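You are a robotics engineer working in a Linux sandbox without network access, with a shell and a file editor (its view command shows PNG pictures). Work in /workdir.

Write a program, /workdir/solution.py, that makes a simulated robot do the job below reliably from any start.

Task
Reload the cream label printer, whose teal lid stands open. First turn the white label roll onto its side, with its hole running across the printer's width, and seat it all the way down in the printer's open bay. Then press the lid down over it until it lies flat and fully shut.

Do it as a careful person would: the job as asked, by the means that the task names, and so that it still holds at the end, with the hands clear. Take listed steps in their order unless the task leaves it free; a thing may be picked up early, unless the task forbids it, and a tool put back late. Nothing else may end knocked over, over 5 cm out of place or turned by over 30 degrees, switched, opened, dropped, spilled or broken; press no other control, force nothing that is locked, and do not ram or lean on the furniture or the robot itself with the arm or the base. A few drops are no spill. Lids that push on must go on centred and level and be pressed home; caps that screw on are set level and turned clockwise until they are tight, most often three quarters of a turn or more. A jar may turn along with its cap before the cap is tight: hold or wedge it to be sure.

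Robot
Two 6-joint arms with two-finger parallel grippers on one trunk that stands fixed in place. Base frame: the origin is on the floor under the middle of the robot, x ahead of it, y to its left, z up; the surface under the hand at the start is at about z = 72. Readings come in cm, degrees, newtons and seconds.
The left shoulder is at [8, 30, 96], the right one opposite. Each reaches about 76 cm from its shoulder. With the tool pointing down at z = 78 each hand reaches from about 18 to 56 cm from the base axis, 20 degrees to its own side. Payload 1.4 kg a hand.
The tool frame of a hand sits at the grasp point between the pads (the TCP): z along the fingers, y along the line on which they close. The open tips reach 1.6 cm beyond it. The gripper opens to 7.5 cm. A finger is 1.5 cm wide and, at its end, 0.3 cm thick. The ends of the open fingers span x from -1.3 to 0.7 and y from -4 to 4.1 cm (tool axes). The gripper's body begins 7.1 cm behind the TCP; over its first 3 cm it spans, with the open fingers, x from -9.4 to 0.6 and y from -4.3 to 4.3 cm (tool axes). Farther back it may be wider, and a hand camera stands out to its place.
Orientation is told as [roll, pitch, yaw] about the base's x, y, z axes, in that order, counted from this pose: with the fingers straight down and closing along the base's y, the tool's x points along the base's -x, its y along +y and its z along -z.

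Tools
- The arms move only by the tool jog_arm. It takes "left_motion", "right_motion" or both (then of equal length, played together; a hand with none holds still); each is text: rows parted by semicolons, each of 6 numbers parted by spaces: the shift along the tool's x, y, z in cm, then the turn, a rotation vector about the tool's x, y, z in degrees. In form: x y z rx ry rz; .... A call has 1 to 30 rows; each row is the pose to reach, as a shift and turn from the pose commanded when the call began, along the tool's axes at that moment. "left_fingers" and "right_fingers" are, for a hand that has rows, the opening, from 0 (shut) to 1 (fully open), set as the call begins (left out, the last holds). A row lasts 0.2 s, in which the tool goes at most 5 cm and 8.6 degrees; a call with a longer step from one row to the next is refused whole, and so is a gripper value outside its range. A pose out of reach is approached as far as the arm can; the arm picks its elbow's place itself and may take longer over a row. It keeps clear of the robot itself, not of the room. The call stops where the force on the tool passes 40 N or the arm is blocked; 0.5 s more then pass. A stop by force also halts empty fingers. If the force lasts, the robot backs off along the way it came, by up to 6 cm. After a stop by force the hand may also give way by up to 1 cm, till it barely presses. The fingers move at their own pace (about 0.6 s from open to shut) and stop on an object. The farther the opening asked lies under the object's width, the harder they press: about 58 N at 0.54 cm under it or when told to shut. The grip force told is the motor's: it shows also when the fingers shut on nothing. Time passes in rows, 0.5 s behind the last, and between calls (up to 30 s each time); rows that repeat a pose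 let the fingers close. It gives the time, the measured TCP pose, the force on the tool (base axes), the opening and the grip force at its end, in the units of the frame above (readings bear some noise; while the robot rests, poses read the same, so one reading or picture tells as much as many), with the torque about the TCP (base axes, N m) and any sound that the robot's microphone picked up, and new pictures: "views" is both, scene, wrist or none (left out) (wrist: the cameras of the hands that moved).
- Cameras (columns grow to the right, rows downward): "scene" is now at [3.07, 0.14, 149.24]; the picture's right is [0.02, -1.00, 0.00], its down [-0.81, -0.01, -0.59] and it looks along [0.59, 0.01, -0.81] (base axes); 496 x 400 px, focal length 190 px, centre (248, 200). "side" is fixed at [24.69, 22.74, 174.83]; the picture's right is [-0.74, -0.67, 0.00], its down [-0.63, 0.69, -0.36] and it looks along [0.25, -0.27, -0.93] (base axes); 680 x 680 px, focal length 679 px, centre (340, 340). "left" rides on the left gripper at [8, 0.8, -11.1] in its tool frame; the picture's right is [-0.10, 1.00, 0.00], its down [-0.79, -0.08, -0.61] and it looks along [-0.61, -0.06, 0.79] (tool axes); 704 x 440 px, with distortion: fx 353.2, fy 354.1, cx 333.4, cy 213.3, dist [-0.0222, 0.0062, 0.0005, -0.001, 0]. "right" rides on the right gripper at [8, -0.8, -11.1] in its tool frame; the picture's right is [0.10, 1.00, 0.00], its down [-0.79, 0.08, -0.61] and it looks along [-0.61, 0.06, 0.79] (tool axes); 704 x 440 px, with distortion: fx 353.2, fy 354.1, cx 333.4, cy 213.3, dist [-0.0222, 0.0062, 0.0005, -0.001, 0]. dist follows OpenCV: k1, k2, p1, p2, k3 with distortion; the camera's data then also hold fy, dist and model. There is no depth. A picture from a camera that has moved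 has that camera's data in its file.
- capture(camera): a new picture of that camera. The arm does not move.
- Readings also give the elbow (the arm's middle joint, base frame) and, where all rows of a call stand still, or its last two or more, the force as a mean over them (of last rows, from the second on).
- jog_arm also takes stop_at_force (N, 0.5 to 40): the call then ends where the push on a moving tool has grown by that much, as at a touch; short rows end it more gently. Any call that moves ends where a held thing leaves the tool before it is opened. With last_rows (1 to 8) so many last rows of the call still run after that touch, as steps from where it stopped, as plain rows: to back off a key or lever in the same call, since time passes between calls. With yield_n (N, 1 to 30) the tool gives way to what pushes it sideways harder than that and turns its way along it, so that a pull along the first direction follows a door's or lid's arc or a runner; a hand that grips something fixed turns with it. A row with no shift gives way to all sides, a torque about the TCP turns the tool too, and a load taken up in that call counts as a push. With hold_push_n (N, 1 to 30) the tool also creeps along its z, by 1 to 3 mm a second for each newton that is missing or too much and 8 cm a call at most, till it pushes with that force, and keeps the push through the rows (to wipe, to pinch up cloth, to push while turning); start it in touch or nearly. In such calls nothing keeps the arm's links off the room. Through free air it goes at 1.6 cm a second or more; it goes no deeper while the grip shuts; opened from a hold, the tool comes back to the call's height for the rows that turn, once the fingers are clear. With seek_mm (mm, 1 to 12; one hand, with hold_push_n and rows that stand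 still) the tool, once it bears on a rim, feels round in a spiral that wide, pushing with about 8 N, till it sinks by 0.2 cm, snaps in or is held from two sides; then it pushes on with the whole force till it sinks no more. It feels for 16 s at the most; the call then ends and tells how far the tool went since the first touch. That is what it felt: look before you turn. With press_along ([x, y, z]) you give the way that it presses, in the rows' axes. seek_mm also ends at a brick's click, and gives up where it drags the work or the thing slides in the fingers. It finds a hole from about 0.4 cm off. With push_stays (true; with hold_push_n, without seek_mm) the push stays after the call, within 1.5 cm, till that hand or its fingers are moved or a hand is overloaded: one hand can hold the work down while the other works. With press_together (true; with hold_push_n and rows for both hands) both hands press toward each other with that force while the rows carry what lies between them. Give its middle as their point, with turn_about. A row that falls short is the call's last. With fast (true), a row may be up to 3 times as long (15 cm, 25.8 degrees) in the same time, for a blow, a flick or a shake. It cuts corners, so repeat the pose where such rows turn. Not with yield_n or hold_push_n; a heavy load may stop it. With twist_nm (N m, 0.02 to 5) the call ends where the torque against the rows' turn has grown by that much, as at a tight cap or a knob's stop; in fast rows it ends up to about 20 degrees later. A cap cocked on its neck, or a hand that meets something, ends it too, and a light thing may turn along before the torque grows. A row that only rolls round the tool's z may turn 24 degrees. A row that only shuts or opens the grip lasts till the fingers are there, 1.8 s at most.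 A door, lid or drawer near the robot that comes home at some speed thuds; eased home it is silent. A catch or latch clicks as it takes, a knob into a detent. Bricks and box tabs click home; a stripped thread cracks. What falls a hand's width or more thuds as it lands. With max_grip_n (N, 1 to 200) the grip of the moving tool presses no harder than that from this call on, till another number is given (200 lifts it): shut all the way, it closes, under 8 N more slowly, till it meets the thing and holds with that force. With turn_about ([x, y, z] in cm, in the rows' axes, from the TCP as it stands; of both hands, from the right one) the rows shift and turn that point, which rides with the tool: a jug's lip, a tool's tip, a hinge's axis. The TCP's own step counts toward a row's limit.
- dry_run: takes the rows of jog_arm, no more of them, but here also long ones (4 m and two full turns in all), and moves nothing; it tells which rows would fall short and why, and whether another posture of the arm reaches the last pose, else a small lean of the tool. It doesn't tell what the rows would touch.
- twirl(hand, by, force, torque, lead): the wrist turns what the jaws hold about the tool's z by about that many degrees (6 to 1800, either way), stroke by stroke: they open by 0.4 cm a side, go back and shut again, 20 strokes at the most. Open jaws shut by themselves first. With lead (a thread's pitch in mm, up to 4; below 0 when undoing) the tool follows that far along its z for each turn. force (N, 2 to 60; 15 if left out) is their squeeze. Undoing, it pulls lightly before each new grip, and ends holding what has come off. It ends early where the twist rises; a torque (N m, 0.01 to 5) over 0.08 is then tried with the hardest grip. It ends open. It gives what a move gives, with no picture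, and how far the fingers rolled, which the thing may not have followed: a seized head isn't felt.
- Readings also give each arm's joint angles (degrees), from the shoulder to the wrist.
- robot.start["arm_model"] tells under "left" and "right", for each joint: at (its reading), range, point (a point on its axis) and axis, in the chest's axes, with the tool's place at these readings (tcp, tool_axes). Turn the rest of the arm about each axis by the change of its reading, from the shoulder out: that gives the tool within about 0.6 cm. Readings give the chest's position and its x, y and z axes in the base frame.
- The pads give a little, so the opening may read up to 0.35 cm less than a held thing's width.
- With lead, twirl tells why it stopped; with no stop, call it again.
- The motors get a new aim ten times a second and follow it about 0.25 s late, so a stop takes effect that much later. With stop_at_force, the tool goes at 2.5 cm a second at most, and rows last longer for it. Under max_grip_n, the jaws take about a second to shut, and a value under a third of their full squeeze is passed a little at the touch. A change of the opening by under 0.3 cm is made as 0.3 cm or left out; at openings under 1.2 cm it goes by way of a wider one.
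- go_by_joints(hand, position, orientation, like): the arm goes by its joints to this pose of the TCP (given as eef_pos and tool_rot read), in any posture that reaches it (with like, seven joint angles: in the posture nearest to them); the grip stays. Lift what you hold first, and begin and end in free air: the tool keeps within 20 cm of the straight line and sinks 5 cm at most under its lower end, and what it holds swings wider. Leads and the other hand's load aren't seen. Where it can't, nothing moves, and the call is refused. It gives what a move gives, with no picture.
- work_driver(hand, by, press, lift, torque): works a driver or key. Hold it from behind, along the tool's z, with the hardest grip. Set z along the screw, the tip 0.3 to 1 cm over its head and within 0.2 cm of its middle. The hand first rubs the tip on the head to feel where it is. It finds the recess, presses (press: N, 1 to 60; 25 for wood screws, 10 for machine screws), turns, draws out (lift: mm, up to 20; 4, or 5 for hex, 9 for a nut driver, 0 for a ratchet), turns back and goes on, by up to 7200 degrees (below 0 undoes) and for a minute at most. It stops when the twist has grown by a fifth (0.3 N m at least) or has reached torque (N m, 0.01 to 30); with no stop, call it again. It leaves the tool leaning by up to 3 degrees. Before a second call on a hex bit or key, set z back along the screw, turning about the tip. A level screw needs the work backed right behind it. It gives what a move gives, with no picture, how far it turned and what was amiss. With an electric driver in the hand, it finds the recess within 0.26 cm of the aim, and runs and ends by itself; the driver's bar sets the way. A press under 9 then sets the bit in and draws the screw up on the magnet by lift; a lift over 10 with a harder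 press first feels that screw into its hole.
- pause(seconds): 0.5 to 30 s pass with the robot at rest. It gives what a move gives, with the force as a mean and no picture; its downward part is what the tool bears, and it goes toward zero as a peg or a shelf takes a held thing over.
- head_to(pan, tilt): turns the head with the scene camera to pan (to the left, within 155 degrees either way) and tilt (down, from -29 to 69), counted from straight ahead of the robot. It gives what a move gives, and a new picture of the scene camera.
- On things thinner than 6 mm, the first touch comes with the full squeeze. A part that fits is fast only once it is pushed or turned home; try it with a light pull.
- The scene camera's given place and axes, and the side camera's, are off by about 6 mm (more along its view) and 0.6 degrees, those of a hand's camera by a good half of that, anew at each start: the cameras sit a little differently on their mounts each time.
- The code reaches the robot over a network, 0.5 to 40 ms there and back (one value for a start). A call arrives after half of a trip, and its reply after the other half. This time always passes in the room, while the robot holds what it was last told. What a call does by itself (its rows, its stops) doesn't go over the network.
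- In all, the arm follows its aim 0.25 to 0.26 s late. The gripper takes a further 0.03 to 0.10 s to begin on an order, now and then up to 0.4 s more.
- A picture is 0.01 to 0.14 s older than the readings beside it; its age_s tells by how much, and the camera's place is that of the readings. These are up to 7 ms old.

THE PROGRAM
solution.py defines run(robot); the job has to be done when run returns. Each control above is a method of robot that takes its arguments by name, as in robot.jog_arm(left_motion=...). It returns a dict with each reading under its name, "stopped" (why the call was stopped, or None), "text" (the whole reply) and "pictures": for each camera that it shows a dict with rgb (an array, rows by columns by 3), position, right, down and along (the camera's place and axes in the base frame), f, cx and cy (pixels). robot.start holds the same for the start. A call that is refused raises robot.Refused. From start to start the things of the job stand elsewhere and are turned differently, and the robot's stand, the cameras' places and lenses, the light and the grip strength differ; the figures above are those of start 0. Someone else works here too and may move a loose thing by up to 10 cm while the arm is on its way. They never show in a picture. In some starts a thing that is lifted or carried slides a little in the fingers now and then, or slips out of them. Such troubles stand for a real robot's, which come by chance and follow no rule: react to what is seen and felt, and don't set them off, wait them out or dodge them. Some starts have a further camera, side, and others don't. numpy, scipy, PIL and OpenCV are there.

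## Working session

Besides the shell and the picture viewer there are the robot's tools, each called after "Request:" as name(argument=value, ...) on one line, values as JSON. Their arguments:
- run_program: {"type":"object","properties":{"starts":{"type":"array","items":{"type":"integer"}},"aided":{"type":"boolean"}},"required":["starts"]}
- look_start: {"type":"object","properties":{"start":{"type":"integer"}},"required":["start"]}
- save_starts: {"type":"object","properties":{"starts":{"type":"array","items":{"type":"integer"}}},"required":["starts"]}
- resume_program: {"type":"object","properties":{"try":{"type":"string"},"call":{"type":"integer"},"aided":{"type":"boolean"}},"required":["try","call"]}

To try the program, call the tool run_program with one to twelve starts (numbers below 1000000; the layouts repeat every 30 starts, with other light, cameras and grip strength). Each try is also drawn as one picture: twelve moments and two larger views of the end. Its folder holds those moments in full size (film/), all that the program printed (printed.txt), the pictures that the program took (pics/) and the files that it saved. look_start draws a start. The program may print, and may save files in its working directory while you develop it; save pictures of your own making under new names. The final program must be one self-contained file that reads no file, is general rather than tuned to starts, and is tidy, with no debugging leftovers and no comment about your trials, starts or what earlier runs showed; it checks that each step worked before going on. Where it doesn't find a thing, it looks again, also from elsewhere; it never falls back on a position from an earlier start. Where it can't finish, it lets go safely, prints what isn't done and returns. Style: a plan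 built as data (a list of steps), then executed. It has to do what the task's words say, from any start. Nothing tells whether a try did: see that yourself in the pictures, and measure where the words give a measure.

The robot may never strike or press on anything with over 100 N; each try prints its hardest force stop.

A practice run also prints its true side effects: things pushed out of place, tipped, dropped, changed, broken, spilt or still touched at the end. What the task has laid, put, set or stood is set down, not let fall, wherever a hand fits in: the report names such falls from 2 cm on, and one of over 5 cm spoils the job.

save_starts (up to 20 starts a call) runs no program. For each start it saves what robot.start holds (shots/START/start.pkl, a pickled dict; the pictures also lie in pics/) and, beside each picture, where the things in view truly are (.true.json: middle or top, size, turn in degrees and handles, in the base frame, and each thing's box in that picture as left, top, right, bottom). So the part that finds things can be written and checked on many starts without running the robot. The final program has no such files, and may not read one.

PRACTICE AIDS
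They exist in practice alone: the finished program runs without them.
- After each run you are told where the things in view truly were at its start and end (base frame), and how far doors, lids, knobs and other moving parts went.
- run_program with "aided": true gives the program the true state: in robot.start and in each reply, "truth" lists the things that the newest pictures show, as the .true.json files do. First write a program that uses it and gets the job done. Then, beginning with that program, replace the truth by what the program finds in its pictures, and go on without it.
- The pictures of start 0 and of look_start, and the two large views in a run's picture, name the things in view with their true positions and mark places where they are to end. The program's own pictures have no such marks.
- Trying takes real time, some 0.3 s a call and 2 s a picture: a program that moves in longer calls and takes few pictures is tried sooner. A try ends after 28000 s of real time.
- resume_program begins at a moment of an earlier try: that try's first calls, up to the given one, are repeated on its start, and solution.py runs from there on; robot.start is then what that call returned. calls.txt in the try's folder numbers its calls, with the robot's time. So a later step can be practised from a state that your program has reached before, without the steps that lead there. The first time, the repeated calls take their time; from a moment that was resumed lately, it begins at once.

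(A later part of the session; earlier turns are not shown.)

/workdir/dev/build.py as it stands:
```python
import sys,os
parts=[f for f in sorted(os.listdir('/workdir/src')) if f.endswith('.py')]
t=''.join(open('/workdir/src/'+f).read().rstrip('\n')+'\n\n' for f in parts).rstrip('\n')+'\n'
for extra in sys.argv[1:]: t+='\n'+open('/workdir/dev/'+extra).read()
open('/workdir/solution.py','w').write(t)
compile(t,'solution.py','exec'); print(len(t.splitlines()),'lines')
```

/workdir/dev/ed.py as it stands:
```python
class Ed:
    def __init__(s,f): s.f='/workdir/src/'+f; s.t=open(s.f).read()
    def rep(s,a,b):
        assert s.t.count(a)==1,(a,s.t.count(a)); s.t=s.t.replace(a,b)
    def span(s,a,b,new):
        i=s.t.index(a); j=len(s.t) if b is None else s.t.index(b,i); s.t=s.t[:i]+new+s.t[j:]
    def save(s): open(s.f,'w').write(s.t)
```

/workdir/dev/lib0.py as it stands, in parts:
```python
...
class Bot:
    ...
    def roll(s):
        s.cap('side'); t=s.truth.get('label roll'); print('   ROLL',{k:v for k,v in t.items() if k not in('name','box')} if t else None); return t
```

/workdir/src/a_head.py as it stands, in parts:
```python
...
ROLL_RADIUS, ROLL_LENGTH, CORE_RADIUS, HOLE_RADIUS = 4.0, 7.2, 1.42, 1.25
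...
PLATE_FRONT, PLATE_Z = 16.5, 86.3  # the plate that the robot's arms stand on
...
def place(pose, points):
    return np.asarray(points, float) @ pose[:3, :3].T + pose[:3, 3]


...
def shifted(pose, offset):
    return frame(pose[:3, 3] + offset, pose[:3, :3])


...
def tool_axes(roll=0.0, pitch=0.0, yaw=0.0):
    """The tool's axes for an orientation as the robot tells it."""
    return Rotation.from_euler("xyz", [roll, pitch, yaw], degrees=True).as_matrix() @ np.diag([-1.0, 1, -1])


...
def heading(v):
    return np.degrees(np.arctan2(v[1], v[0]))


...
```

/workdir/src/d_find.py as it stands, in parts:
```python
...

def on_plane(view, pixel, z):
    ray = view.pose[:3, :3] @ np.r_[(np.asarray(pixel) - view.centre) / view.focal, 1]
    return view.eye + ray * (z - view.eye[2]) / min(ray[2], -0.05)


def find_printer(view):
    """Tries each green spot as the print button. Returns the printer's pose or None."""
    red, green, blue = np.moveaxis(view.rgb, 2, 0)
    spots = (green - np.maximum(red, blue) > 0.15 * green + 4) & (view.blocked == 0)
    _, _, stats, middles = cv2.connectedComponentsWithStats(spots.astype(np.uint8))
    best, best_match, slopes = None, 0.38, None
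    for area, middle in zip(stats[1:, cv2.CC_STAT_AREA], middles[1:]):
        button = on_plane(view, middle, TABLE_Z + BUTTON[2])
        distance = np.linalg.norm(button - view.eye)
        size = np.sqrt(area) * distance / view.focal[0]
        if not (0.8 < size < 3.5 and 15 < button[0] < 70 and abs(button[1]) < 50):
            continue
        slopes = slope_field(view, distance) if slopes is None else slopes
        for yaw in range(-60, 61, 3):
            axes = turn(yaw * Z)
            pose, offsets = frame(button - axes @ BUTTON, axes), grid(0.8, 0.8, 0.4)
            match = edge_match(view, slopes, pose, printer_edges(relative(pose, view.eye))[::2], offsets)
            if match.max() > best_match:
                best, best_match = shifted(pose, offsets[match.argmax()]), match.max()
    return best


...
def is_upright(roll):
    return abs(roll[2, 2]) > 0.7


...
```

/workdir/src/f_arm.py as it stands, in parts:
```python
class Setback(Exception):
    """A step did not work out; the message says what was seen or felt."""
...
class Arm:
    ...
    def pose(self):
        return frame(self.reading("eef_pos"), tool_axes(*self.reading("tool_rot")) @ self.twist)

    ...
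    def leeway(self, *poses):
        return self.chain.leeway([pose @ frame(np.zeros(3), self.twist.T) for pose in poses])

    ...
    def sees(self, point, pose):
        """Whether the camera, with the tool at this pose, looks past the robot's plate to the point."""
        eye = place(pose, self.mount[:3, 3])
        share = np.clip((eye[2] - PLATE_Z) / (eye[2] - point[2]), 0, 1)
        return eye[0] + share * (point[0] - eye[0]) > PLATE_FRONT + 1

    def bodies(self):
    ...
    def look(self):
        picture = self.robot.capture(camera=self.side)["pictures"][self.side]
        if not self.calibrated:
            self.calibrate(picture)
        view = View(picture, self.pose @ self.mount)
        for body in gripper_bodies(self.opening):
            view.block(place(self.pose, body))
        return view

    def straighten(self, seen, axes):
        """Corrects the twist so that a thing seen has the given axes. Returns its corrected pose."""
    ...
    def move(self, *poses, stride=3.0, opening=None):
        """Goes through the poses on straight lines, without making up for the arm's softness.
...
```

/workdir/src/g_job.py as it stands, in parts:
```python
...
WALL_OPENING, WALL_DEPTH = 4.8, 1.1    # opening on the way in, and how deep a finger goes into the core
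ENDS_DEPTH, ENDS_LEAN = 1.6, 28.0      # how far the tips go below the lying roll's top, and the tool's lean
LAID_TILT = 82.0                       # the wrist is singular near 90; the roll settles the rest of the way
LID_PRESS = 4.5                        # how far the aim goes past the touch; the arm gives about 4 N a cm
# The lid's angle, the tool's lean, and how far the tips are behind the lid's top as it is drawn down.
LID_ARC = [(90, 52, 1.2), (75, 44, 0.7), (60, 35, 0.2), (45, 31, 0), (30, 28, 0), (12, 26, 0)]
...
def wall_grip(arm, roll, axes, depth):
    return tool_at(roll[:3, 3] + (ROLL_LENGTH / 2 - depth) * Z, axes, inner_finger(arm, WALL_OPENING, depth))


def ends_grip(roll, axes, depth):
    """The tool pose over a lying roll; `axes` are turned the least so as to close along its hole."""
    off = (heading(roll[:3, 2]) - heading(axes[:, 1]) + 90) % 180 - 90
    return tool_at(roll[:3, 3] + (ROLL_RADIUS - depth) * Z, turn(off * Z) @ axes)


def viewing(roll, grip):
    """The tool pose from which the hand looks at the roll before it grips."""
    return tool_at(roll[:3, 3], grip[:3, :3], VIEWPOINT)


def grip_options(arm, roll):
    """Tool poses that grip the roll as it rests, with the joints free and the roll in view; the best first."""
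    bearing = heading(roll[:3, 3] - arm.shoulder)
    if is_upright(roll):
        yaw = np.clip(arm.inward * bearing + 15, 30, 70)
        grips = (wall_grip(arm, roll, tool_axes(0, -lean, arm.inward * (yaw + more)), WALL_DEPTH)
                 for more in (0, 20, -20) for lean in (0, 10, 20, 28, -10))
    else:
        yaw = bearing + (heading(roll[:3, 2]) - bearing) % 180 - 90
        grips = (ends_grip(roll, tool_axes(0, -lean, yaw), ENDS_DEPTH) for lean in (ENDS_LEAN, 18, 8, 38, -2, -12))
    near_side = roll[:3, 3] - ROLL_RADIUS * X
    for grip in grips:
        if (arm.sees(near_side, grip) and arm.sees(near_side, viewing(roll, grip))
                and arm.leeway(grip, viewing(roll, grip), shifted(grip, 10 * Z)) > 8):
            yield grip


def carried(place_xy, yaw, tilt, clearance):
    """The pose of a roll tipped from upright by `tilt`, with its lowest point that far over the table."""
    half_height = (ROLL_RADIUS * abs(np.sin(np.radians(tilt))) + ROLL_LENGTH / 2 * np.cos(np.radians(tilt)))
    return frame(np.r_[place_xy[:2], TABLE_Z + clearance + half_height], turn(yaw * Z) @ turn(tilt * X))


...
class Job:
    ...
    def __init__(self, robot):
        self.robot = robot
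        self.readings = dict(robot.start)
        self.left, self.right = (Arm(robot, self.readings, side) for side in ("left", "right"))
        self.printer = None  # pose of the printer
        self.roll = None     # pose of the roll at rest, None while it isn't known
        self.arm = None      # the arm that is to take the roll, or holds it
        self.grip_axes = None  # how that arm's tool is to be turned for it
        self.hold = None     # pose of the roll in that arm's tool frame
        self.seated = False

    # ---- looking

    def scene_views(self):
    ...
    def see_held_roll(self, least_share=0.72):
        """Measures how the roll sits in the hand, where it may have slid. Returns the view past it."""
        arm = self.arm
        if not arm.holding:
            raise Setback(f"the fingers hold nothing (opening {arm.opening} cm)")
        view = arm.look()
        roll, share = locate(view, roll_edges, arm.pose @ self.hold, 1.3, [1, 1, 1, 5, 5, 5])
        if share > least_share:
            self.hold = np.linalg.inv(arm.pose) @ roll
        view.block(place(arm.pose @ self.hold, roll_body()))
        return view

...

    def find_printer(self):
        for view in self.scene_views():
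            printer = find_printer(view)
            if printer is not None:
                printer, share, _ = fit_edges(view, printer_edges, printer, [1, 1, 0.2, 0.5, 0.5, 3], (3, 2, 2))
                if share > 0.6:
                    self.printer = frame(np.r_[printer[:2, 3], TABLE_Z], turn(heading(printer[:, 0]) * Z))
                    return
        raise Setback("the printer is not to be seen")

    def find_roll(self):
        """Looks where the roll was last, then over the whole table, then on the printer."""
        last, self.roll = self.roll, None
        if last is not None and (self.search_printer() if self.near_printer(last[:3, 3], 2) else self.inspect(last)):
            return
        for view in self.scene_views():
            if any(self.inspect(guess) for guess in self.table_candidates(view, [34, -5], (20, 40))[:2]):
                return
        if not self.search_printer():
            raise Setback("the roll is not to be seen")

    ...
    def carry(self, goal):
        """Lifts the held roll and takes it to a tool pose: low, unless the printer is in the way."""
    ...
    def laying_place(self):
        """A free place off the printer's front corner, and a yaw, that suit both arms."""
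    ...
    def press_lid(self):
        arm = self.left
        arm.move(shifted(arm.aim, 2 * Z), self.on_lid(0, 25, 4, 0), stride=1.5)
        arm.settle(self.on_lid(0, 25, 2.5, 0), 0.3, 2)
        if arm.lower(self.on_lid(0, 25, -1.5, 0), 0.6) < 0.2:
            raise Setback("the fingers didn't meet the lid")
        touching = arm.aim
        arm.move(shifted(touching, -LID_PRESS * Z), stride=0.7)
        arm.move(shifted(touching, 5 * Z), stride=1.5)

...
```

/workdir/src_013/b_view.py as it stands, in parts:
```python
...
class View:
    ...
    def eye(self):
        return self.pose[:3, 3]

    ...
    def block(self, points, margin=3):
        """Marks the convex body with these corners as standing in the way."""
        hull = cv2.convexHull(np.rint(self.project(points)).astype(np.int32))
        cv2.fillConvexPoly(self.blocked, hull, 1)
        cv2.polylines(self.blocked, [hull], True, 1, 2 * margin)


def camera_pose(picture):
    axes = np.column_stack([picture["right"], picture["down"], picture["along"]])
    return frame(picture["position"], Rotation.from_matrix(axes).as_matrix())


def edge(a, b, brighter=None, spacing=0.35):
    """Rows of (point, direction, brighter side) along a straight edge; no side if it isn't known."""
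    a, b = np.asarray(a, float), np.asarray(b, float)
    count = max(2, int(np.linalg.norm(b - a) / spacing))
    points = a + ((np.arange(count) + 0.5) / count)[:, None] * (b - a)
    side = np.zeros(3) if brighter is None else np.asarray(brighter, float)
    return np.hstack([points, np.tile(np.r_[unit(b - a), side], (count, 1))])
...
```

View /workdir/runs/020_start22/film.png

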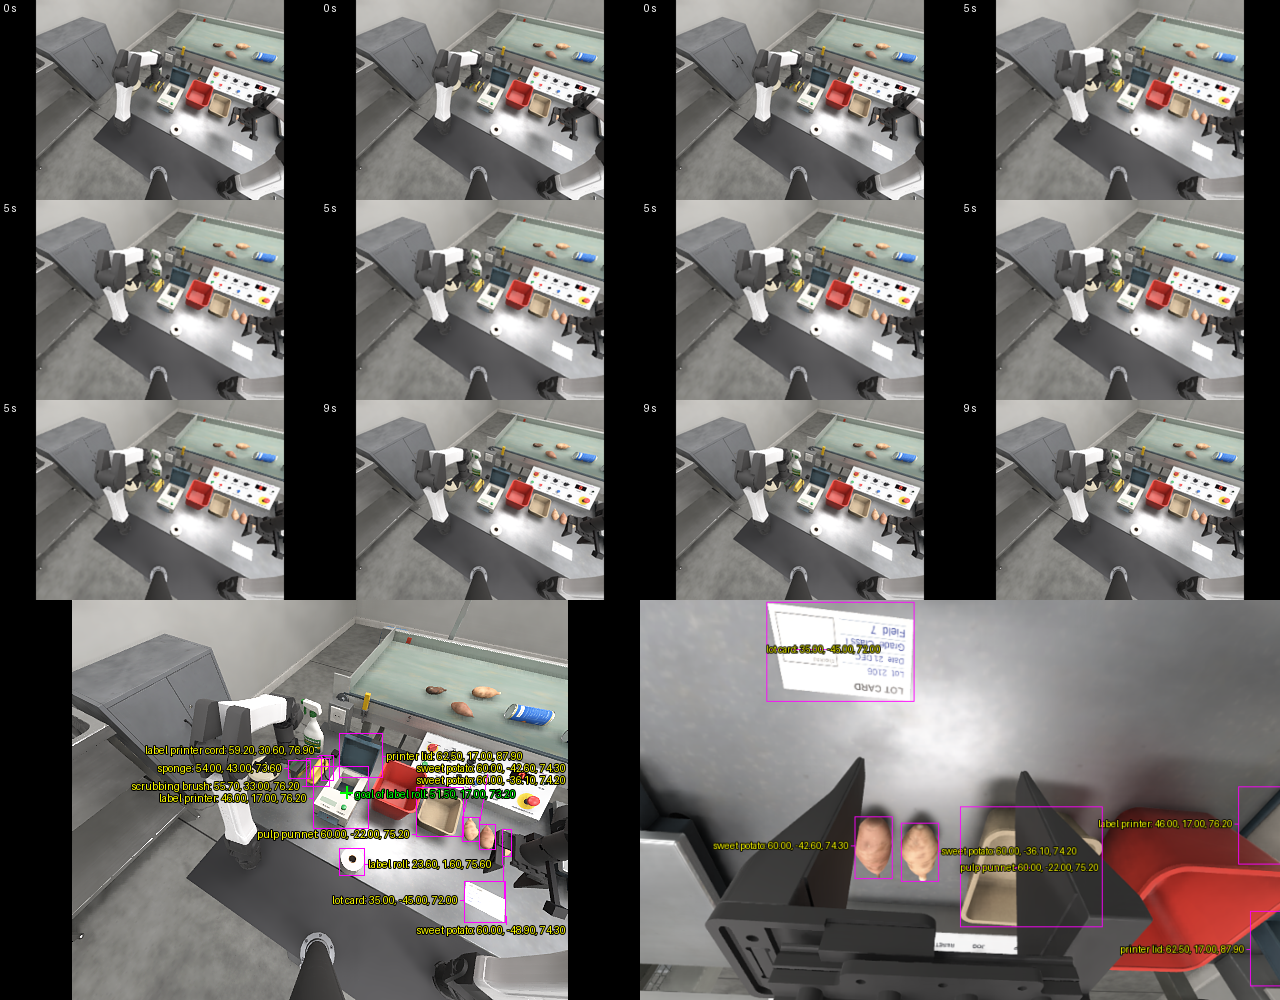

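```bash
cd /workdir && cat > dev/e5.py <<'E'
from ed import Ed
e=Ed('g_job.py')
e.span('def grip_options','def carried','''def grip_options(arm, roll):
    """Tool poses that grip the roll as it rests, with the joints free and the roll in view; the best first."""
    bearing = heading(roll[:3, 3] - arm.shoulder)
    if is_upright(roll):
        yaw = np.clip(arm.inward * bearing + 15, 30, 70)
        grips = (wall_grip(arm, roll, tool_axes(0, -lean, arm.inward * (yaw + more)), WALL_DEPTH)
                 for leans in ((0, 10, 20, 28), (-8, -14)) for more in (0, 20, -20, -40, -55, -70) for lean in leans)
        near_side = roll[:3, 3] + [-0.7 * ROLL_RADIUS, 0, ROLL_LENGTH / 2]
    else:
        yaw = bearing + (heading(roll[:3, 2]) - bearing) % 180 - 90
        grips = (ends_grip(roll, tool_axes(0, -lean, yaw), ENDS_DEPTH) for lean in (ENDS_LEAN, 18, 8, 38, -2, -12))
        near_side = roll[:3, 3] - ROLL_RADIUS * X
    for grip in grips:
        if (arm.sees(near_side, grip) and arm.sees(near_side, viewing(roll, grip))
                and arm.leeway(grip, viewing(roll, grip), shifted(grip, 10 * Z)) > 8):
            yield grip


''')
e.save()
e=Ed('f_arm.py')
e.rep('''> PLATE_FRONT + 1
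''','''> PLATE_FRONT + 0.5
''')
e.rep('''            view.block(place(self.pose, body))
        return view
''','''            view.block(place(self.pose, body))
        view.block_plate()
        return view
''')
e.save()
e=Ed('b_view.py')
e.rep('''        cv2.polylines(self.blocked, [hull], True, 1, 2 * margin)
''','''        cv2.polylines(self.blocked, [hull], True, 1, 2 * margin)

    def on_plane(self, pixels, z):
        """Where the rays through these pixels come down to that height (without the lens's distortion)."""
        flat = (pixels - self.centre) / self.focal
        rays = flat @ self.pose[:3, :2].T + self.pose[:3, 2]
        return self.eye + rays * (z - self.eye[2]) / np.minimum(rays[..., 2:], -0.05)

    def block_plate(self):
        """Marks what the robot's own plate hides."""
        if self.eye[2] > PLATE_Z:
            pixels = np.dstack(np.indices(self.gray.shape)[::-1])
            self.blocked[self.on_plane(pixels, PLATE_Z)[..., 0] < PLATE_FRONT] = 1
''')
e.save()
e=Ed('d_find.py')
e.span('def on_plane','def find_printer','')
e.rep('on_plane(view, middle,','view.on_plane(middle,')
e.save()
E
cd dev && python3 e5.py && cd .. && python3 dev/build.py dbg.py
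```

```text
1273 lines
```

Request:
run_program(starts=[52,56,64])

```text
start 52: the program ran to its end; ended at 152 s after 145 calls; force stops 0; side effects: none; picture: runs/021_start52/film.png
truly, at the start (base frame, cm): label roll middle [23.6, 1.6, 75.6], turned 80.0 degrees; roll bay top [51.5, 17.0, 73.2], turned -90.0 degrees; printer lid middle [62.5, 17.0, 87.9], turned to 100.0 degrees (shut 0.0, open 100.0); print button middle [39.8, 12.8, 81.4], slid to -0.0 (shut 0.0, open 0.3); label printer middle [46.0, 17.0, 76.2], turned -90.0 degrees; scrubbing brush middle [55.7, 33.0, 76.2], turned 0.0 degrees; label printer cord middle [59.2, 30.6, 76.9]; lot card middle [35.0, -45.0, 72.0], turned -90.0 degrees; sponge middle [54.0, 43.0, 73.6]; sweet potato middle [60.0, -36.1, 74.2], turned 6.0 degrees; pulp punnet middle [60.0, -22.0, 75.2], turned -92.0 degrees; sweet potato middle [60.0, -42.6, 74.3], turned 2.0 degrees; stamp drawer middle [36.8, -27.0, 59.3], slid to 0.0 (shut 0.0, open 38.0); sweet potato middle [60.0, -48.9, 74.3], turned -2.0 degrees; label drawer middle [36.8, 19.5, 59.3], slid to 0.0 (shut 0.0, open 38.0); label printer plug middle [70.0, 31.0, 74.1], turned -90.0 degrees
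truly, at the end (base frame, cm): label roll middle [51.5, 17.0, 77.2], turned 0.0 degrees; roll bay top [51.5, 17.0, 73.2], turned -90.0 degrees; printer lid middle [51.5, 17.0, 82.6], turned to -0.0 degrees (shut 0.0, open 100.0); lot card middle [35.0, -45.0, 72.0], turned -90.0 degrees; print button middle [39.8, 12.8, 81.4], slid to -0.0 (shut 0.0, open 0.3); scrubbing brush middle [55.7, 33.0, 76.2], turned 0.0 degrees; label printer middle [46.0, 17.0, 76.2], turned -90.0 degrees; sponge middle [54.0, 43.0, 73.6]; label printer cord middle [59.2, 30.6, 76.9]; sweet potato middle [60.0, -36.1, 74.2], turned 6.0 degrees; sweet potato middle [60.0, -42.6, 74.3], turned 2.0 degrees; sweet potato middle [60.0, -48.9, 74.3], turned -2.0 degrees; stamp drawer middle [36.8, -27.0, 59.3], slid to 0.0 (shut 0.0, open 38.0); pulp punnet middle [60.0, -22.0, 75.2], turned -92.0 degrees; label drawer middle [36.8, 19.5, 59.3], slid to 0.0 (shut 0.0, open 38.0); spray bottle trigger middle [70.0, 47.7, 94.5], turned to -0.0 degrees (shut 0.0, open 20.0)
truly, parts that move: printer lid turns from 0 (shut) to 100 (open) degrees: 100 at the start, -0 to 100 on the way, -0 at the end; print button slides from 0 (shut) to 3 (open) mm: -0 at the start, -0 to -0 on the way, -0 at the end; stamp drawer slides from 0 (shut) to 380 (open) mm: 0 at the start, 0 to 0 on the way, 0 at the end; label drawer slides from 0 (shut) to 380 (open) mm: 0 at the start, 0 to 0 on the way, 0 at the end; spray bottle trigger turns from 0 (shut) to 20 (open) degrees: -0 at the start, -0 to -0 on the way, -0 at the end
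The roll is seated and the lid is shut.

start 56: the program ran to its end; ended at 189 s after 189 calls; force stops 0; side effects: none; picture: runs/021_start56/film.png
truly, at the start (base frame, cm): label roll middle [23.1, -7.0, 75.6], turned 114.0 degrees; roll bay top [46.5, 12.0, 73.2], turned -90.0 degrees; printer lid middle [57.5, 12.0, 87.9], turned to 100.0 degrees (shut 0.0, open 100.0); scrubbing brush middle [50.7, 28.0, 76.2], turned 0.0 degrees; label printer cord middle [54.2, 25.6, 76.9]; sponge middle [49.0, 38.0, 73.6]; pulp punnet middle [55.0, -27.0, 75.2], turned -92.0 degrees; label printer middle [41.0, 12.0, 76.2], turned -90.0 degrees; sweet potato middle [55.0, -41.1, 74.2], turned 6.0 degrees; print button middle [34.8, 7.8, 81.4], slid to -0.0 (shut 0.0, open 0.3); sweet potato middle [55.0, -47.6, 74.3], turned 2.0 degrees; spray bottle middle [65.0, 39.0, 85.5], turned -90.0 degrees; lot card middle [30.0, -50.0, 72.0], turned -90.0 degrees; label printer plug middle [65.0, 26.0, 74.1], turned -90.0 degrees; red cull tub middle [54.5, -8.0, 78.0], turned -90.0 degrees; sweet potato middle [55.0, -53.9, 74.3], turned -2.0 degrees
truly, at the end (base frame, cm): label roll middle [46.2, 11.8, 77.2], turned -1.0 degrees; roll bay top [46.5, 12.0, 73.2], turned -90.0 degrees; printer lid middle [46.5, 12.0, 82.6], turned to -0.0 degrees (shut 0.0, open 100.0); sponge middle [49.0, 38.0, 73.6]; scrubbing brush middle [50.7, 28.0, 76.2], turned 0.0 degrees; lot card middle [30.0, -50.0, 72.0], turned -90.0 degrees; label printer cord middle [54.2, 25.6, 76.9]; sweet potato middle [55.0, -41.1, 74.2], turned 6.0 degrees; pulp punnet middle [55.0, -27.0, 75.2], turned -92.0 degrees; sweet potato middle [55.0, -47.6, 74.3], turned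 2.0 degrees; label printer middle [41.0, 12.0, 76.2], turned -90.0 degrees; print button middle [34.8, 7.8, 81.4], slid to -0.0 (shut 0.0, open 0.3); spray bottle trigger middle [65.0, 42.7, 94.5], turned to -0.0 degrees (shut 0.0, open 20.0); sweet potato middle [55.0, -53.9, 74.3], turned -2.0 degrees; spray bottle middle [65.0, 39.0, 85.5], turned -90.0 degrees; label printer plug middle [65.0, 26.0, 74.1], turned -90.0 degrees
truly, parts that move: printer lid turns from 0 (shut) to 100 (open) degrees: 100 at the start, -0 to 100 on the way, -0 at the end; print button slides from 0 (shut) to 3 (open) mm: -0 at the start, -0 to -0 on the way, -0 at the end; jog button slides from 0 (shut) to 3 (open) mm: -0 at the start, -0 to -0 on the way, -0 at the end; spray bottle trigger turns from 0 (shut) to 20 (open) degrees: -0 at the start, -0 to -0 on the way, -0 at the end; label drawer slides from 0 (shut) to 380 (open) mm: 0 at the start, 0 to 0 on the way, 0 at the end; count reset button slides from 0 (shut) to 3 (open) mm: -0 at the start, -0 to -0 on the way, -0 at the end; inspection light switch turns from 0 (shut) to 90 (open) degrees: 0 at the start, 0 to 0 on the way, 0 at the end
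Could not lay the roll on its side: the right arm doesn't reach down far enough.
The roll is seated and the lid is shut.

start 64: the program ran to its end; ended at 145 s after 144 calls; force stops 0; side effects: none; picture: runs/021_start64/film.png
truly, at the start (base frame, cm): label roll middle [25.1, 0.7, 75.6], turned -33.0 degrees; roll bay top [51.5, 12.0, 73.2], turned -90.0 degrees; printer lid middle [62.5, 12.0, 87.9], turned to 100.0 degrees (shut 0.0, open 100.0); scrubbing brush middle [55.7, 28.0, 76.2], turned 0.0 degrees; sponge middle [54.0, 38.0, 73.6]; label printer middle [46.0, 12.0, 76.2], turned -90.0 degrees; label printer cord middle [59.2, 25.6, 76.9]; print button middle [39.8, 7.8, 81.4], slid to -0.0 (shut 0.0, open 0.3); pulp punnet middle [60.0, -27.0, 75.2], turned -92.0 degrees; lot card middle [35.0, -50.0, 72.0], turned -90.0 degrees; sweet potato middle [60.0, -41.1, 74.2], turned 6.0 degrees; stamp drawer middle [36.8, -32.0, 59.3], slid to 0.0 (shut 0.0, open 38.0); sweet potato middle [60.0, -47.6, 74.3], turned 2.0 degrees; red cull tub middle [59.5, -8.0, 78.0], turned -90.0 degrees; spray bottle middle [70.0, 39.0, 85.5], turned -90.0 degrees; label drawer middle [36.8, 14.5, 59.3], slid to 0.0 (shut 0.0, open 38.0)
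truly, at the end (base frame, cm): label roll middle [52.3, 11.9, 77.2], turned 0.0 degrees; roll bay top [51.5, 12.0, 73.2], turned -90.0 degrees; printer lid middle [51.5, 12.0, 82.6], turned to -0.0 degrees (shut 0.0, open 100.0); lot card middle [35.0, -50.0, 72.0], turned -90.0 degrees; sponge middle [54.0, 38.0, 73.6]; scrubbing brush middle [55.7, 28.0, 76.2], turned 0.0 degrees; print button middle [39.8, 7.8, 81.4], slid to -0.0 (shut 0.0, open 0.3); label printer cord middle [59.2, 25.6, 76.9]; label printer middle [46.0, 12.0, 76.2], turned -90.0 degrees; sweet potato middle [60.0, -41.1, 74.2], turned 6.0 degrees; sweet potato middle [60.0, -47.6, 74.3], turned 2.0 degrees; pulp punnet middle [60.0, -27.0, 75.2], turned -92.0 degrees; stamp drawer middle [36.8, -32.0, 59.3], slid to 0.0 (shut 0.0, open 38.0); sweet potato middle [60.0, -53.9, 74.3], turned -2.0 degrees; spray bottle trigger middle [70.0, 42.7, 94.5], turned to -0.0 degrees (shut 0.0, open 20.0); spray bottle middle [70.0, 39.0, 85.5], turned -90.0 degrees
truly, parts that move: printer lid turns from 0 (shut) to 100 (open) degrees: 100 at the start, -0 to 100 on the way, -0 at the end; print button slides from 0 (shut) to 3 (open) mm: -0 at the start, -0 to -0 on the way, -0 at the end; stamp drawer slides from 0 (shut) to 380 (open) mm: 0 at the start, 0 to 0 on the way, 0 at the end; label drawer slides from 0 (shut) to 380 (open) mm: 0 at the start, 0 to 0 on the way, 0 at the end; spray bottle trigger turns from 0 (shut) to 20 (open) degrees: -0 at the start, -0 to -0 on the way, -0 at the end
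The roll is seated and the lid is shut.
```

```bash
cd /workdir && cut -c1-230 runs/021_start56/trace.txt | head -90; sed -n 1,200p runs/021_start56/calls.txt | awk 'NR>=50 && NR<=75' | cut -c1-260
```

```text
== find the printer call 0 t 0.0
   w 7.49 7.49 twist [0. 0. 0.] [0. 0. 0.]
== find the roll call 1 t 0.0
   dry right hand would fall short: row 3 (row 3: the arm would meet the robot's body; short by 8.2 cm and 0.0 degrees; no clear posture 
   dry right hand would fall short: row 3 (row 3: the arm would meet the robot's body; short by 9.2 cm and 0.0 degrees; no clear posture 
   dry right hand would fall short: row 3 (row 3: the arm would meet the robot's body; short by 10.5 cm and 0.0 degrees; no clear posture
   dry right hand would fall short: row 3 (row 3: the arm would meet the robot's body; short by 7.0 cm and 0.0 degrees; no clear posture 
   dry right hand would fall short: row 3 (row 3: the arm would meet the robot's body; short by 7.4 cm and 0.0 degrees; no clear posture 
   dry right hand would fall short: row 3 (row 3: the arm would meet the robot's body; short by 8.0 cm and 0.0 degrees; no clear posture 
   dry right hand would fall short: row 3 (row 3: the arm would meet the robot's body; short by 8.8 cm and 0.0 degrees; no clear posture 
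   dry right hand would fall short: row 3 (row 3: the arm would meet the robot's body; short by 7.9 cm and 0.0 degrees; no clear posture 
   dry right hand would fall short: row 3 (row 3: the arm would meet the robot's body; short by 6.6 cm and 0.0 degrees; no clear posture 
   dry right hand would fall short: row 3 (row 3: the arm would meet the robot's body; short by 5.6 cm and 0.0 degrees; no clear posture 
   dry right hand would fall short: row 3 (row 3: the arm would meet the robot's body; short by 7.0 cm and 0.0 degrees; no clear posture 
   dry right hand would fall short: row 3 (row 3: the arm would meet the robot's body; short by 7.0 cm and 0.0 degrees; no clear posture 
   dry right hand would fall short: row 3 (row 3: the arm would meet the robot's body; short by 4.3 cm and 0.0 degrees; no clear posture 
   dry right hand would fall short: row 3 (row 3: the arm would meet the robot's body; short by 2.9 cm and 0.0 degrees; no clear posture 
   grip for [23.  -6.5 75.6] up ('right', array([ 0.,  8., 29.]))
   locate #0 roll_edges share 1.00 at [23.05 -7.86 75.89] moved [ 0.05 -1.36  0.29 -1.39  2.69 -0.82] true None None None
   w 7.49 7.49 twist [0. 0. 0.] [ 0.13 -3.03  0.03]
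== take the roll by its wall call 22 t 8.2
   locate #1 roll_edges share 0.92 at [23.71 -7.45 76.03] moved [ 0.01  0.08  0.16  0.31 -0.68 -0.  ] true None None None
   lower left 0.08 calls 2 err [-0.01 -0.09 -0.08  0.02  0.1  -0.16] lag [-0.29 -0.15 -0.37]
   locate #2 roll_edges share 0.88 at [23.61 -7.44 76.05] moved [ 0.    0.06  0.01 -0.12  0.03 -0.  ] true None None None
   lower left 0.01 calls 4 err [ 0.03 -0.   -0.01 -0.13 -0.    0.06] lag [-0.21 -0.12 -0.38]
   lower left 0.19 calls 5 err [-0.02 -0.08 -0.19 -0.09  0.13  0.04] lag [-0.34 -0.28 -1.49]
   locate #3 roll_edges share 0.89 at [23.6  -7.18 75.96] moved [-0.01  0.25 -0.08  0.21 -0.1  -0.  ] true None None None
   w 7.49 3.25 twist [0. 0. 0.] [-0.02 -2.36  0.01]
== lay the roll on its side call 39 t 23.1
   spot [-12.  -14.5   0. ] -6
   locate #4 roll_edges share 0.93 at [27.42 -1.93 77.94] moved [-1.43  0.21 -0.2   5.64 17.56  0.08] true None None None
   ** slid 43 [ 1.41  0.08  0.37 -3.93 18.01 -0.67]
   !! SHORT 44 row 16 (row 16: the arm would meet the robot's body; short by 0.5 cm and 5.0 degrees)
   !! SHORT 45 row 1 (row 1: the arm would meet the robot's body; short by 0.1 cm and 4.0 degrees)
   locate #5 roll_edges share 0.87 at [28.49 -2.43 78.68] moved [-0.    0.    0.    0.1   0.01  0.03] true None None None
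   !! SHORT 47 row 1 (row 1: the arm would meet the robot's body; short by 0.6 cm and 0.0 degrees)
   !! SHORT 48 row 1 (row 1: the arm would meet the robot's body; short by 0.6 cm and 0.0 degrees)
   !! SHORT 49 row 1 (row 1: the arm would meet the robot's body; short by 0.5 cm and 0.0 degrees)
   !! SHORT 50 row 1 (row 1: the arm would meet the robot's body; short by 0.5 cm and 0.0 degrees)
   SETBACK the right arm doesn't reach down far enough call 50
   w 7.49 2.91 twist [0. 0. 0.] [-0.02 -2.36  0.01]
   locate #6 roll_edges share 0.91 at [29.55 -4.17 79.3 ] moved [ 0.01  0.   -0.   -0.03 -0.15 -0.01] true None None None
   lower left 2.72 calls 8 err [-0.14 -0.26 -2.72 -0.24  0.48 -0.11] lag [-0.28 -0.98 -2.03]
== find the roll call 63 t 49.9
   grip for [29.63 -4.48 75.6 ] up ('right', array([ 0.,  0., 62.]))
   locate #7 roll_edges share 0.89 at [29.26 -4.25 75.93] moved [-0.38  0.22  0.33  0.89  0.8   0.  ] true None None None
   w 7.49 7.49 twist [0. 0. 0.] [ 1.1  -1.94  0.03]
== take the roll by its wall call 68 t 53.8
   locate #8 roll_edges share 0.92 at [29.53 -4.17 75.91] moved [ 0.09  0.3   0.    0.15 -0.28  0.  ] true None None None
   lower left -0.06 calls 3 err [ 0.   -0.11  0.06 -0.24 -0.07  0.06] lag [-0.27 -0.24 -0.44]
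   locate #9 roll_edges share 0.90 at [29.57 -4.17 75.9 ] moved [ 0.08  0.02 -0.   -0.15 -0.3   0.  ] true None None None
   lower left -0.11 calls 4 err [ 0.05 -0.02  0.11 -0.02 -0.11 -0.05] lag [ 0.02 -0.2  -0.34]
   lower left 0.06 calls 2 err [ 0.04 -0.03 -0.06 -0.11 -0.06  0.05] lag [ 0.09 -0.19 -0.4 ]
   locate #10 roll_edges share 0.83 at [29.42 -4.02 75.89] moved [-0.12  0.14  0.   -0.06  0.29  0.  ] true None None None
   w 7.49 3.17 twist [0. 0. 0.] [ 0.59 -1.67  0.02]
== lay the roll on its side call 83 t 67.1
   spot [-11. -17.   0.] 0
   locate #11 roll_edges share 0.90 at [29.52 -4.6  77.93] moved [-0.04  0.   -0.02  0.2   0.66 -0.02] true None None None
   locate #12 roll_edges share 0.94 at [29.65 -4.2  78.53] moved [-0.46  0.24 -0.21 -1.2   0.88  4.75] true None None None
   ** slid 89 [ 0.48 -0.16  0.26  1.21  4.83 -0.08]
   lower left 1.99 calls 7 err [-0.01  0.02 -1.99 -1.2   0.41 -0.91] lag [-0.25 -0.06 -0.1 ]
   locate #13 roll_edges share 0.92 at [29.33 -4.57 75.39] moved [-0.04  0.02 -0.41  7.46  0.63  0.76] true None None None
   locate #14 roll_edges share 0.92 at [29.31 -4.56 75.29] moved [-0.02  0.02 -0.11  1.86  0.11 -0.61] true None None None
   w 7.49 4.76 twist [0. 0. 0.] [ 0.59 -1.67  0.02]
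== find the bay call 102 t 92.4
   locate #15 printer_edges share 0.91 at [41.19 10.62 72.35] moved [ 0.38 -1.79  0.35 -2.06 -0.68 -1.03] true None None None
   locate #16 printer_edges share 0.87 at [41.15 11.79 72.27] moved [0.16 0.29 0.11 0.08 0.03 0.81] true None None None
   w 7.49 4.76 twist [-1.76  0.69  0.15] [ 0.59 -1.67  0.02]
== check that the roll lies on its side call 106 t 97.2
   grip for [29.31 -4.56 76.  ] -85.98564111503329 ('left', array([  0., -18.,   4.]))
   locate #17 roll_edges share 0.97 at [27.74 -5.73 76.67] moved [-1.56 -1.18  0.67 -0.61 -0.04 -0.8 ] true None None None
   w 7.49 4.76 twist [-2.34  0.69  0.34] [ 0.59 -1.67  0.02]
== take the roll by its ends call 109 t 100.1
   locate #18 roll_edges share 1.00 at [28.05 -5.49 76.75] moved [ 0.32  0.11  0.09 -0.25 -0.01 -0.18] true None None None
   lower left 0.06 calls 2 err [-0.1   0.03 -0.06 -0.11 -0.08  0.15] lag [-0.16  0.25 -0.67]
   locate #19 roll_edges share 0.94 at [28.06 -5.45 76.75] moved [ 0.01 -0.    0.01  0.03 -0.01  0.08] true None None None
   lower left 0.06 calls 4 err [-0.04  0.03 -0.06  0.48  0.15  0.03] lag [-0.15  0.26 -0.65]
   lower left 0.04 calls 7 err [ 0.02 -0.08 -0.04  0.02 -0.08 -0.13] lag [-0.    0.21 -0.4 ]
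   locate #20 roll_edges share 0.96 at [28.04 -5.39 76.71] moved [-0.02  0.07 -0.04  0.08  0.01 -0.06] true None None None
   w 7.18 4.76 twist [-2.55  0.69  0.41] [ 0.59 -1.67  0.02]
== lower the roll into the bay call 129 t 117.3
   locate #21 roll_edges share 0.99 at [27.72 -4.58 87.36] moved [-0.    0.01  0.    0.09  0.03  0.15] true None None None
   locate #22 roll_edges share 0.95 at [45.66 12.22 88.28] moved [-0.01 -0.    0.    0.01 -0.01  0.02] true None None None
   locate #23 roll_edges share 0.93 at [46.94 11.49 87.04] moved [-0.01  0.01  0.    0.06 -0.01  0.14] true None None None
   locate #24 printer_edges share 0.91 at [41.49 12.11 72.14] moved [ 0.33  0.39 -0.13  0.82 -0.83  0.18] true None None None
   lower left 0.08 calls 5 err [-0.02  0.02 -0.08  0.11  0.2   0.06] lag [ 0.7  -0.15  0.62]
   locate #25 roll_edges share 0.98 at [46.76 11.76 85.48] moved [ 0.01 -0.01 -0.01 -0.11 -0.03 -0.2 ] true None None None
   locate #26 printer_edges share 0.94 at [41.09 11.86 72.24] moved [-0.13  0.01  0.03  0.45 -0.23 -0.12] true None None None
   lower left 0.02 calls 0 err [-0.23 -0.12 -0.02  0.67 -0.03  0.14] lag [ 0.7  -0.15  0.62]
   lower left -0.03 calls 8 err [-0.05 -0.03  0.03 -0.03  0.28 -0.13] lag [ 0.58 -0.42  0.48]
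50 35.0 s jog_arm
51 36.0 s jog_arm
52 39.3 s jog_arm
53 39.3 s capture
54 40.4 s jog_arm
55 41.3 s jog_arm
56 42.2 s jog_arm
57 43.2 s jog_arm
58 44.1 s jog_arm
59 45.0 s jog_arm
60 45.9 s jog_arm
61 46.8 s jog_arm
62 48.3 s jog_arm
63 49.9 s jog_arm
64 49.9 s dry_run
65 51.0 s jog_arm
66 51.7 s go_by_joints
67 53.8 s jog_arm
68 53.9 s capture
69 55.5 s jog_arm
70 55.5 s capture
71 56.9 s jog_arm
72 57.8 s jog_arm
73 58.7 s jog_arm
74 59.6 s jog_arm
75 59.7 s capture
```

View /workdir/runs/021_start56/film.png

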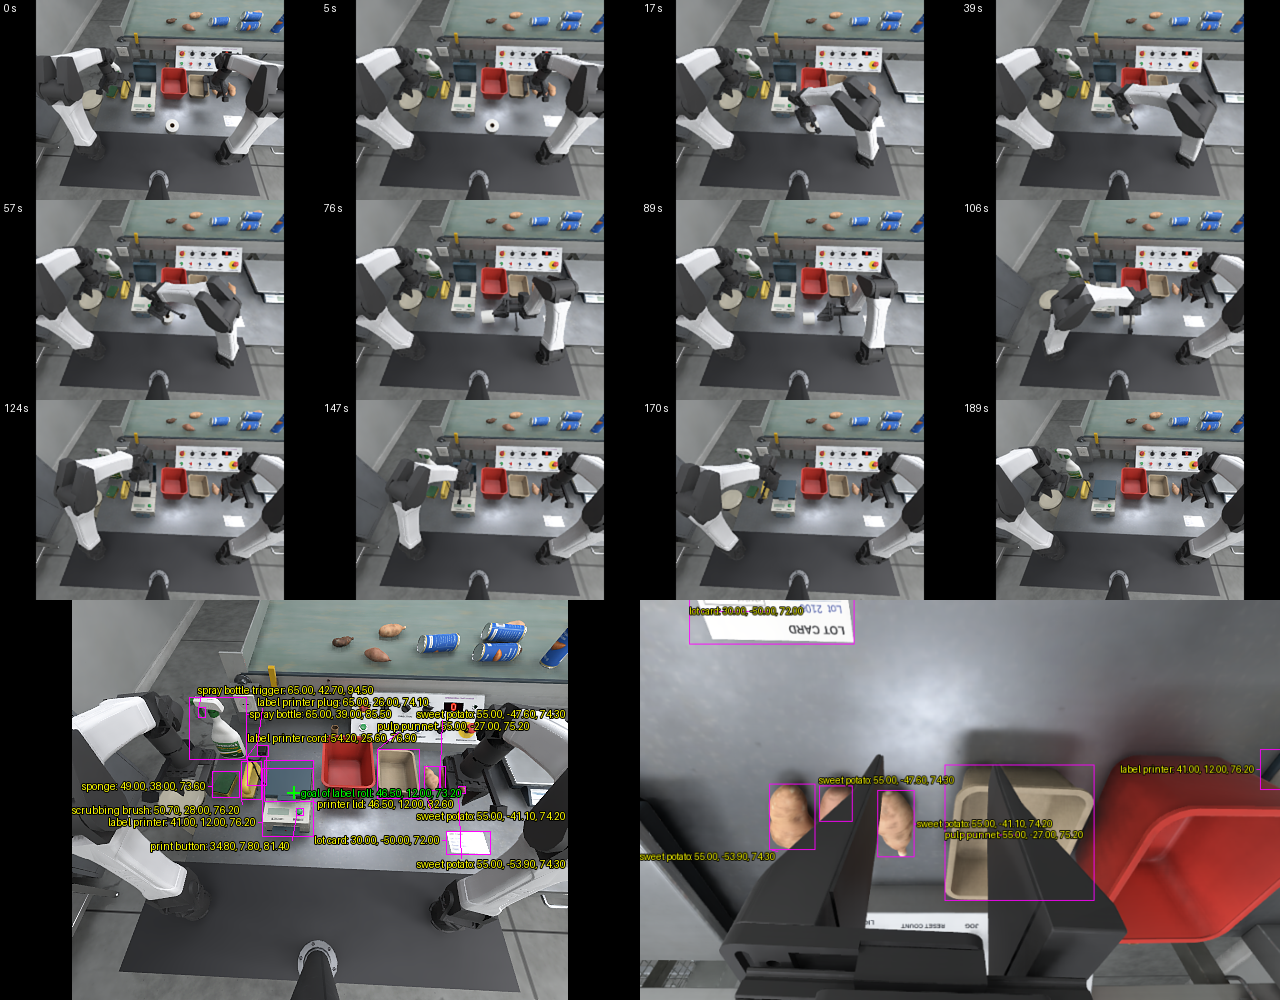

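```bash
cd /workdir && cat > dev/e6.py <<'E'
from ed import Ed
e=Ed('g_job.py')
e.rep('for more in (0, 20, -20, -40, -55, -70) for lean in leans)','for more in (0, 20, -20, -40, -60, -70) for lean in leans)')
e.rep('[-0.7 * ROLL_RADIUS, 0, ROLL_LENGTH / 2]','[-ROLL_RADIUS / 2, 0, ROLL_LENGTH / 2]')
e.rep('''        arm = self.arm
        spot, yaw = self.laying_place()
''','''        arm = self.arm
        self.carry(arm.aim)  # once lifted, the roll may hang a little differently
        spot, yaw = self.laying_place()
''')
e.rep('''        touching = arm.aim
        arm.move(shifted(touching, -LID_PRESS * Z), stride=0.7)
''','''        touching, depth = arm.aim, self.lid_press
        self.lid_press = min(depth + 1.5, HARDEST_LID_PRESS)
        arm.move(shifted(touching, -depth * Z), stride=0.7)
''')
e.rep('''LID_PRESS = 4.5                        # how far the aim goes past the touch; the arm gives about 4 N a cm
''','''LID_PRESS, HARDEST_LID_PRESS = 4.5, 7.5  # how far the aim goes past the touch; the arm gives about 4 N a cm
''')
e.rep('''        self.seated = False

''','''        self.seated = False
        self.lid_press = LID_PRESS  # grows with each press that leaves the lid unlatched

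''')
e.rep('raise Setback("the roll is not to be seen")','raise Setback("the roll is not to be seen within reach")')
e.save()
E
cd dev && python3 e6.py && cd .. && python3 dev/build.py dbg.py
```

```text
1276 lines
```

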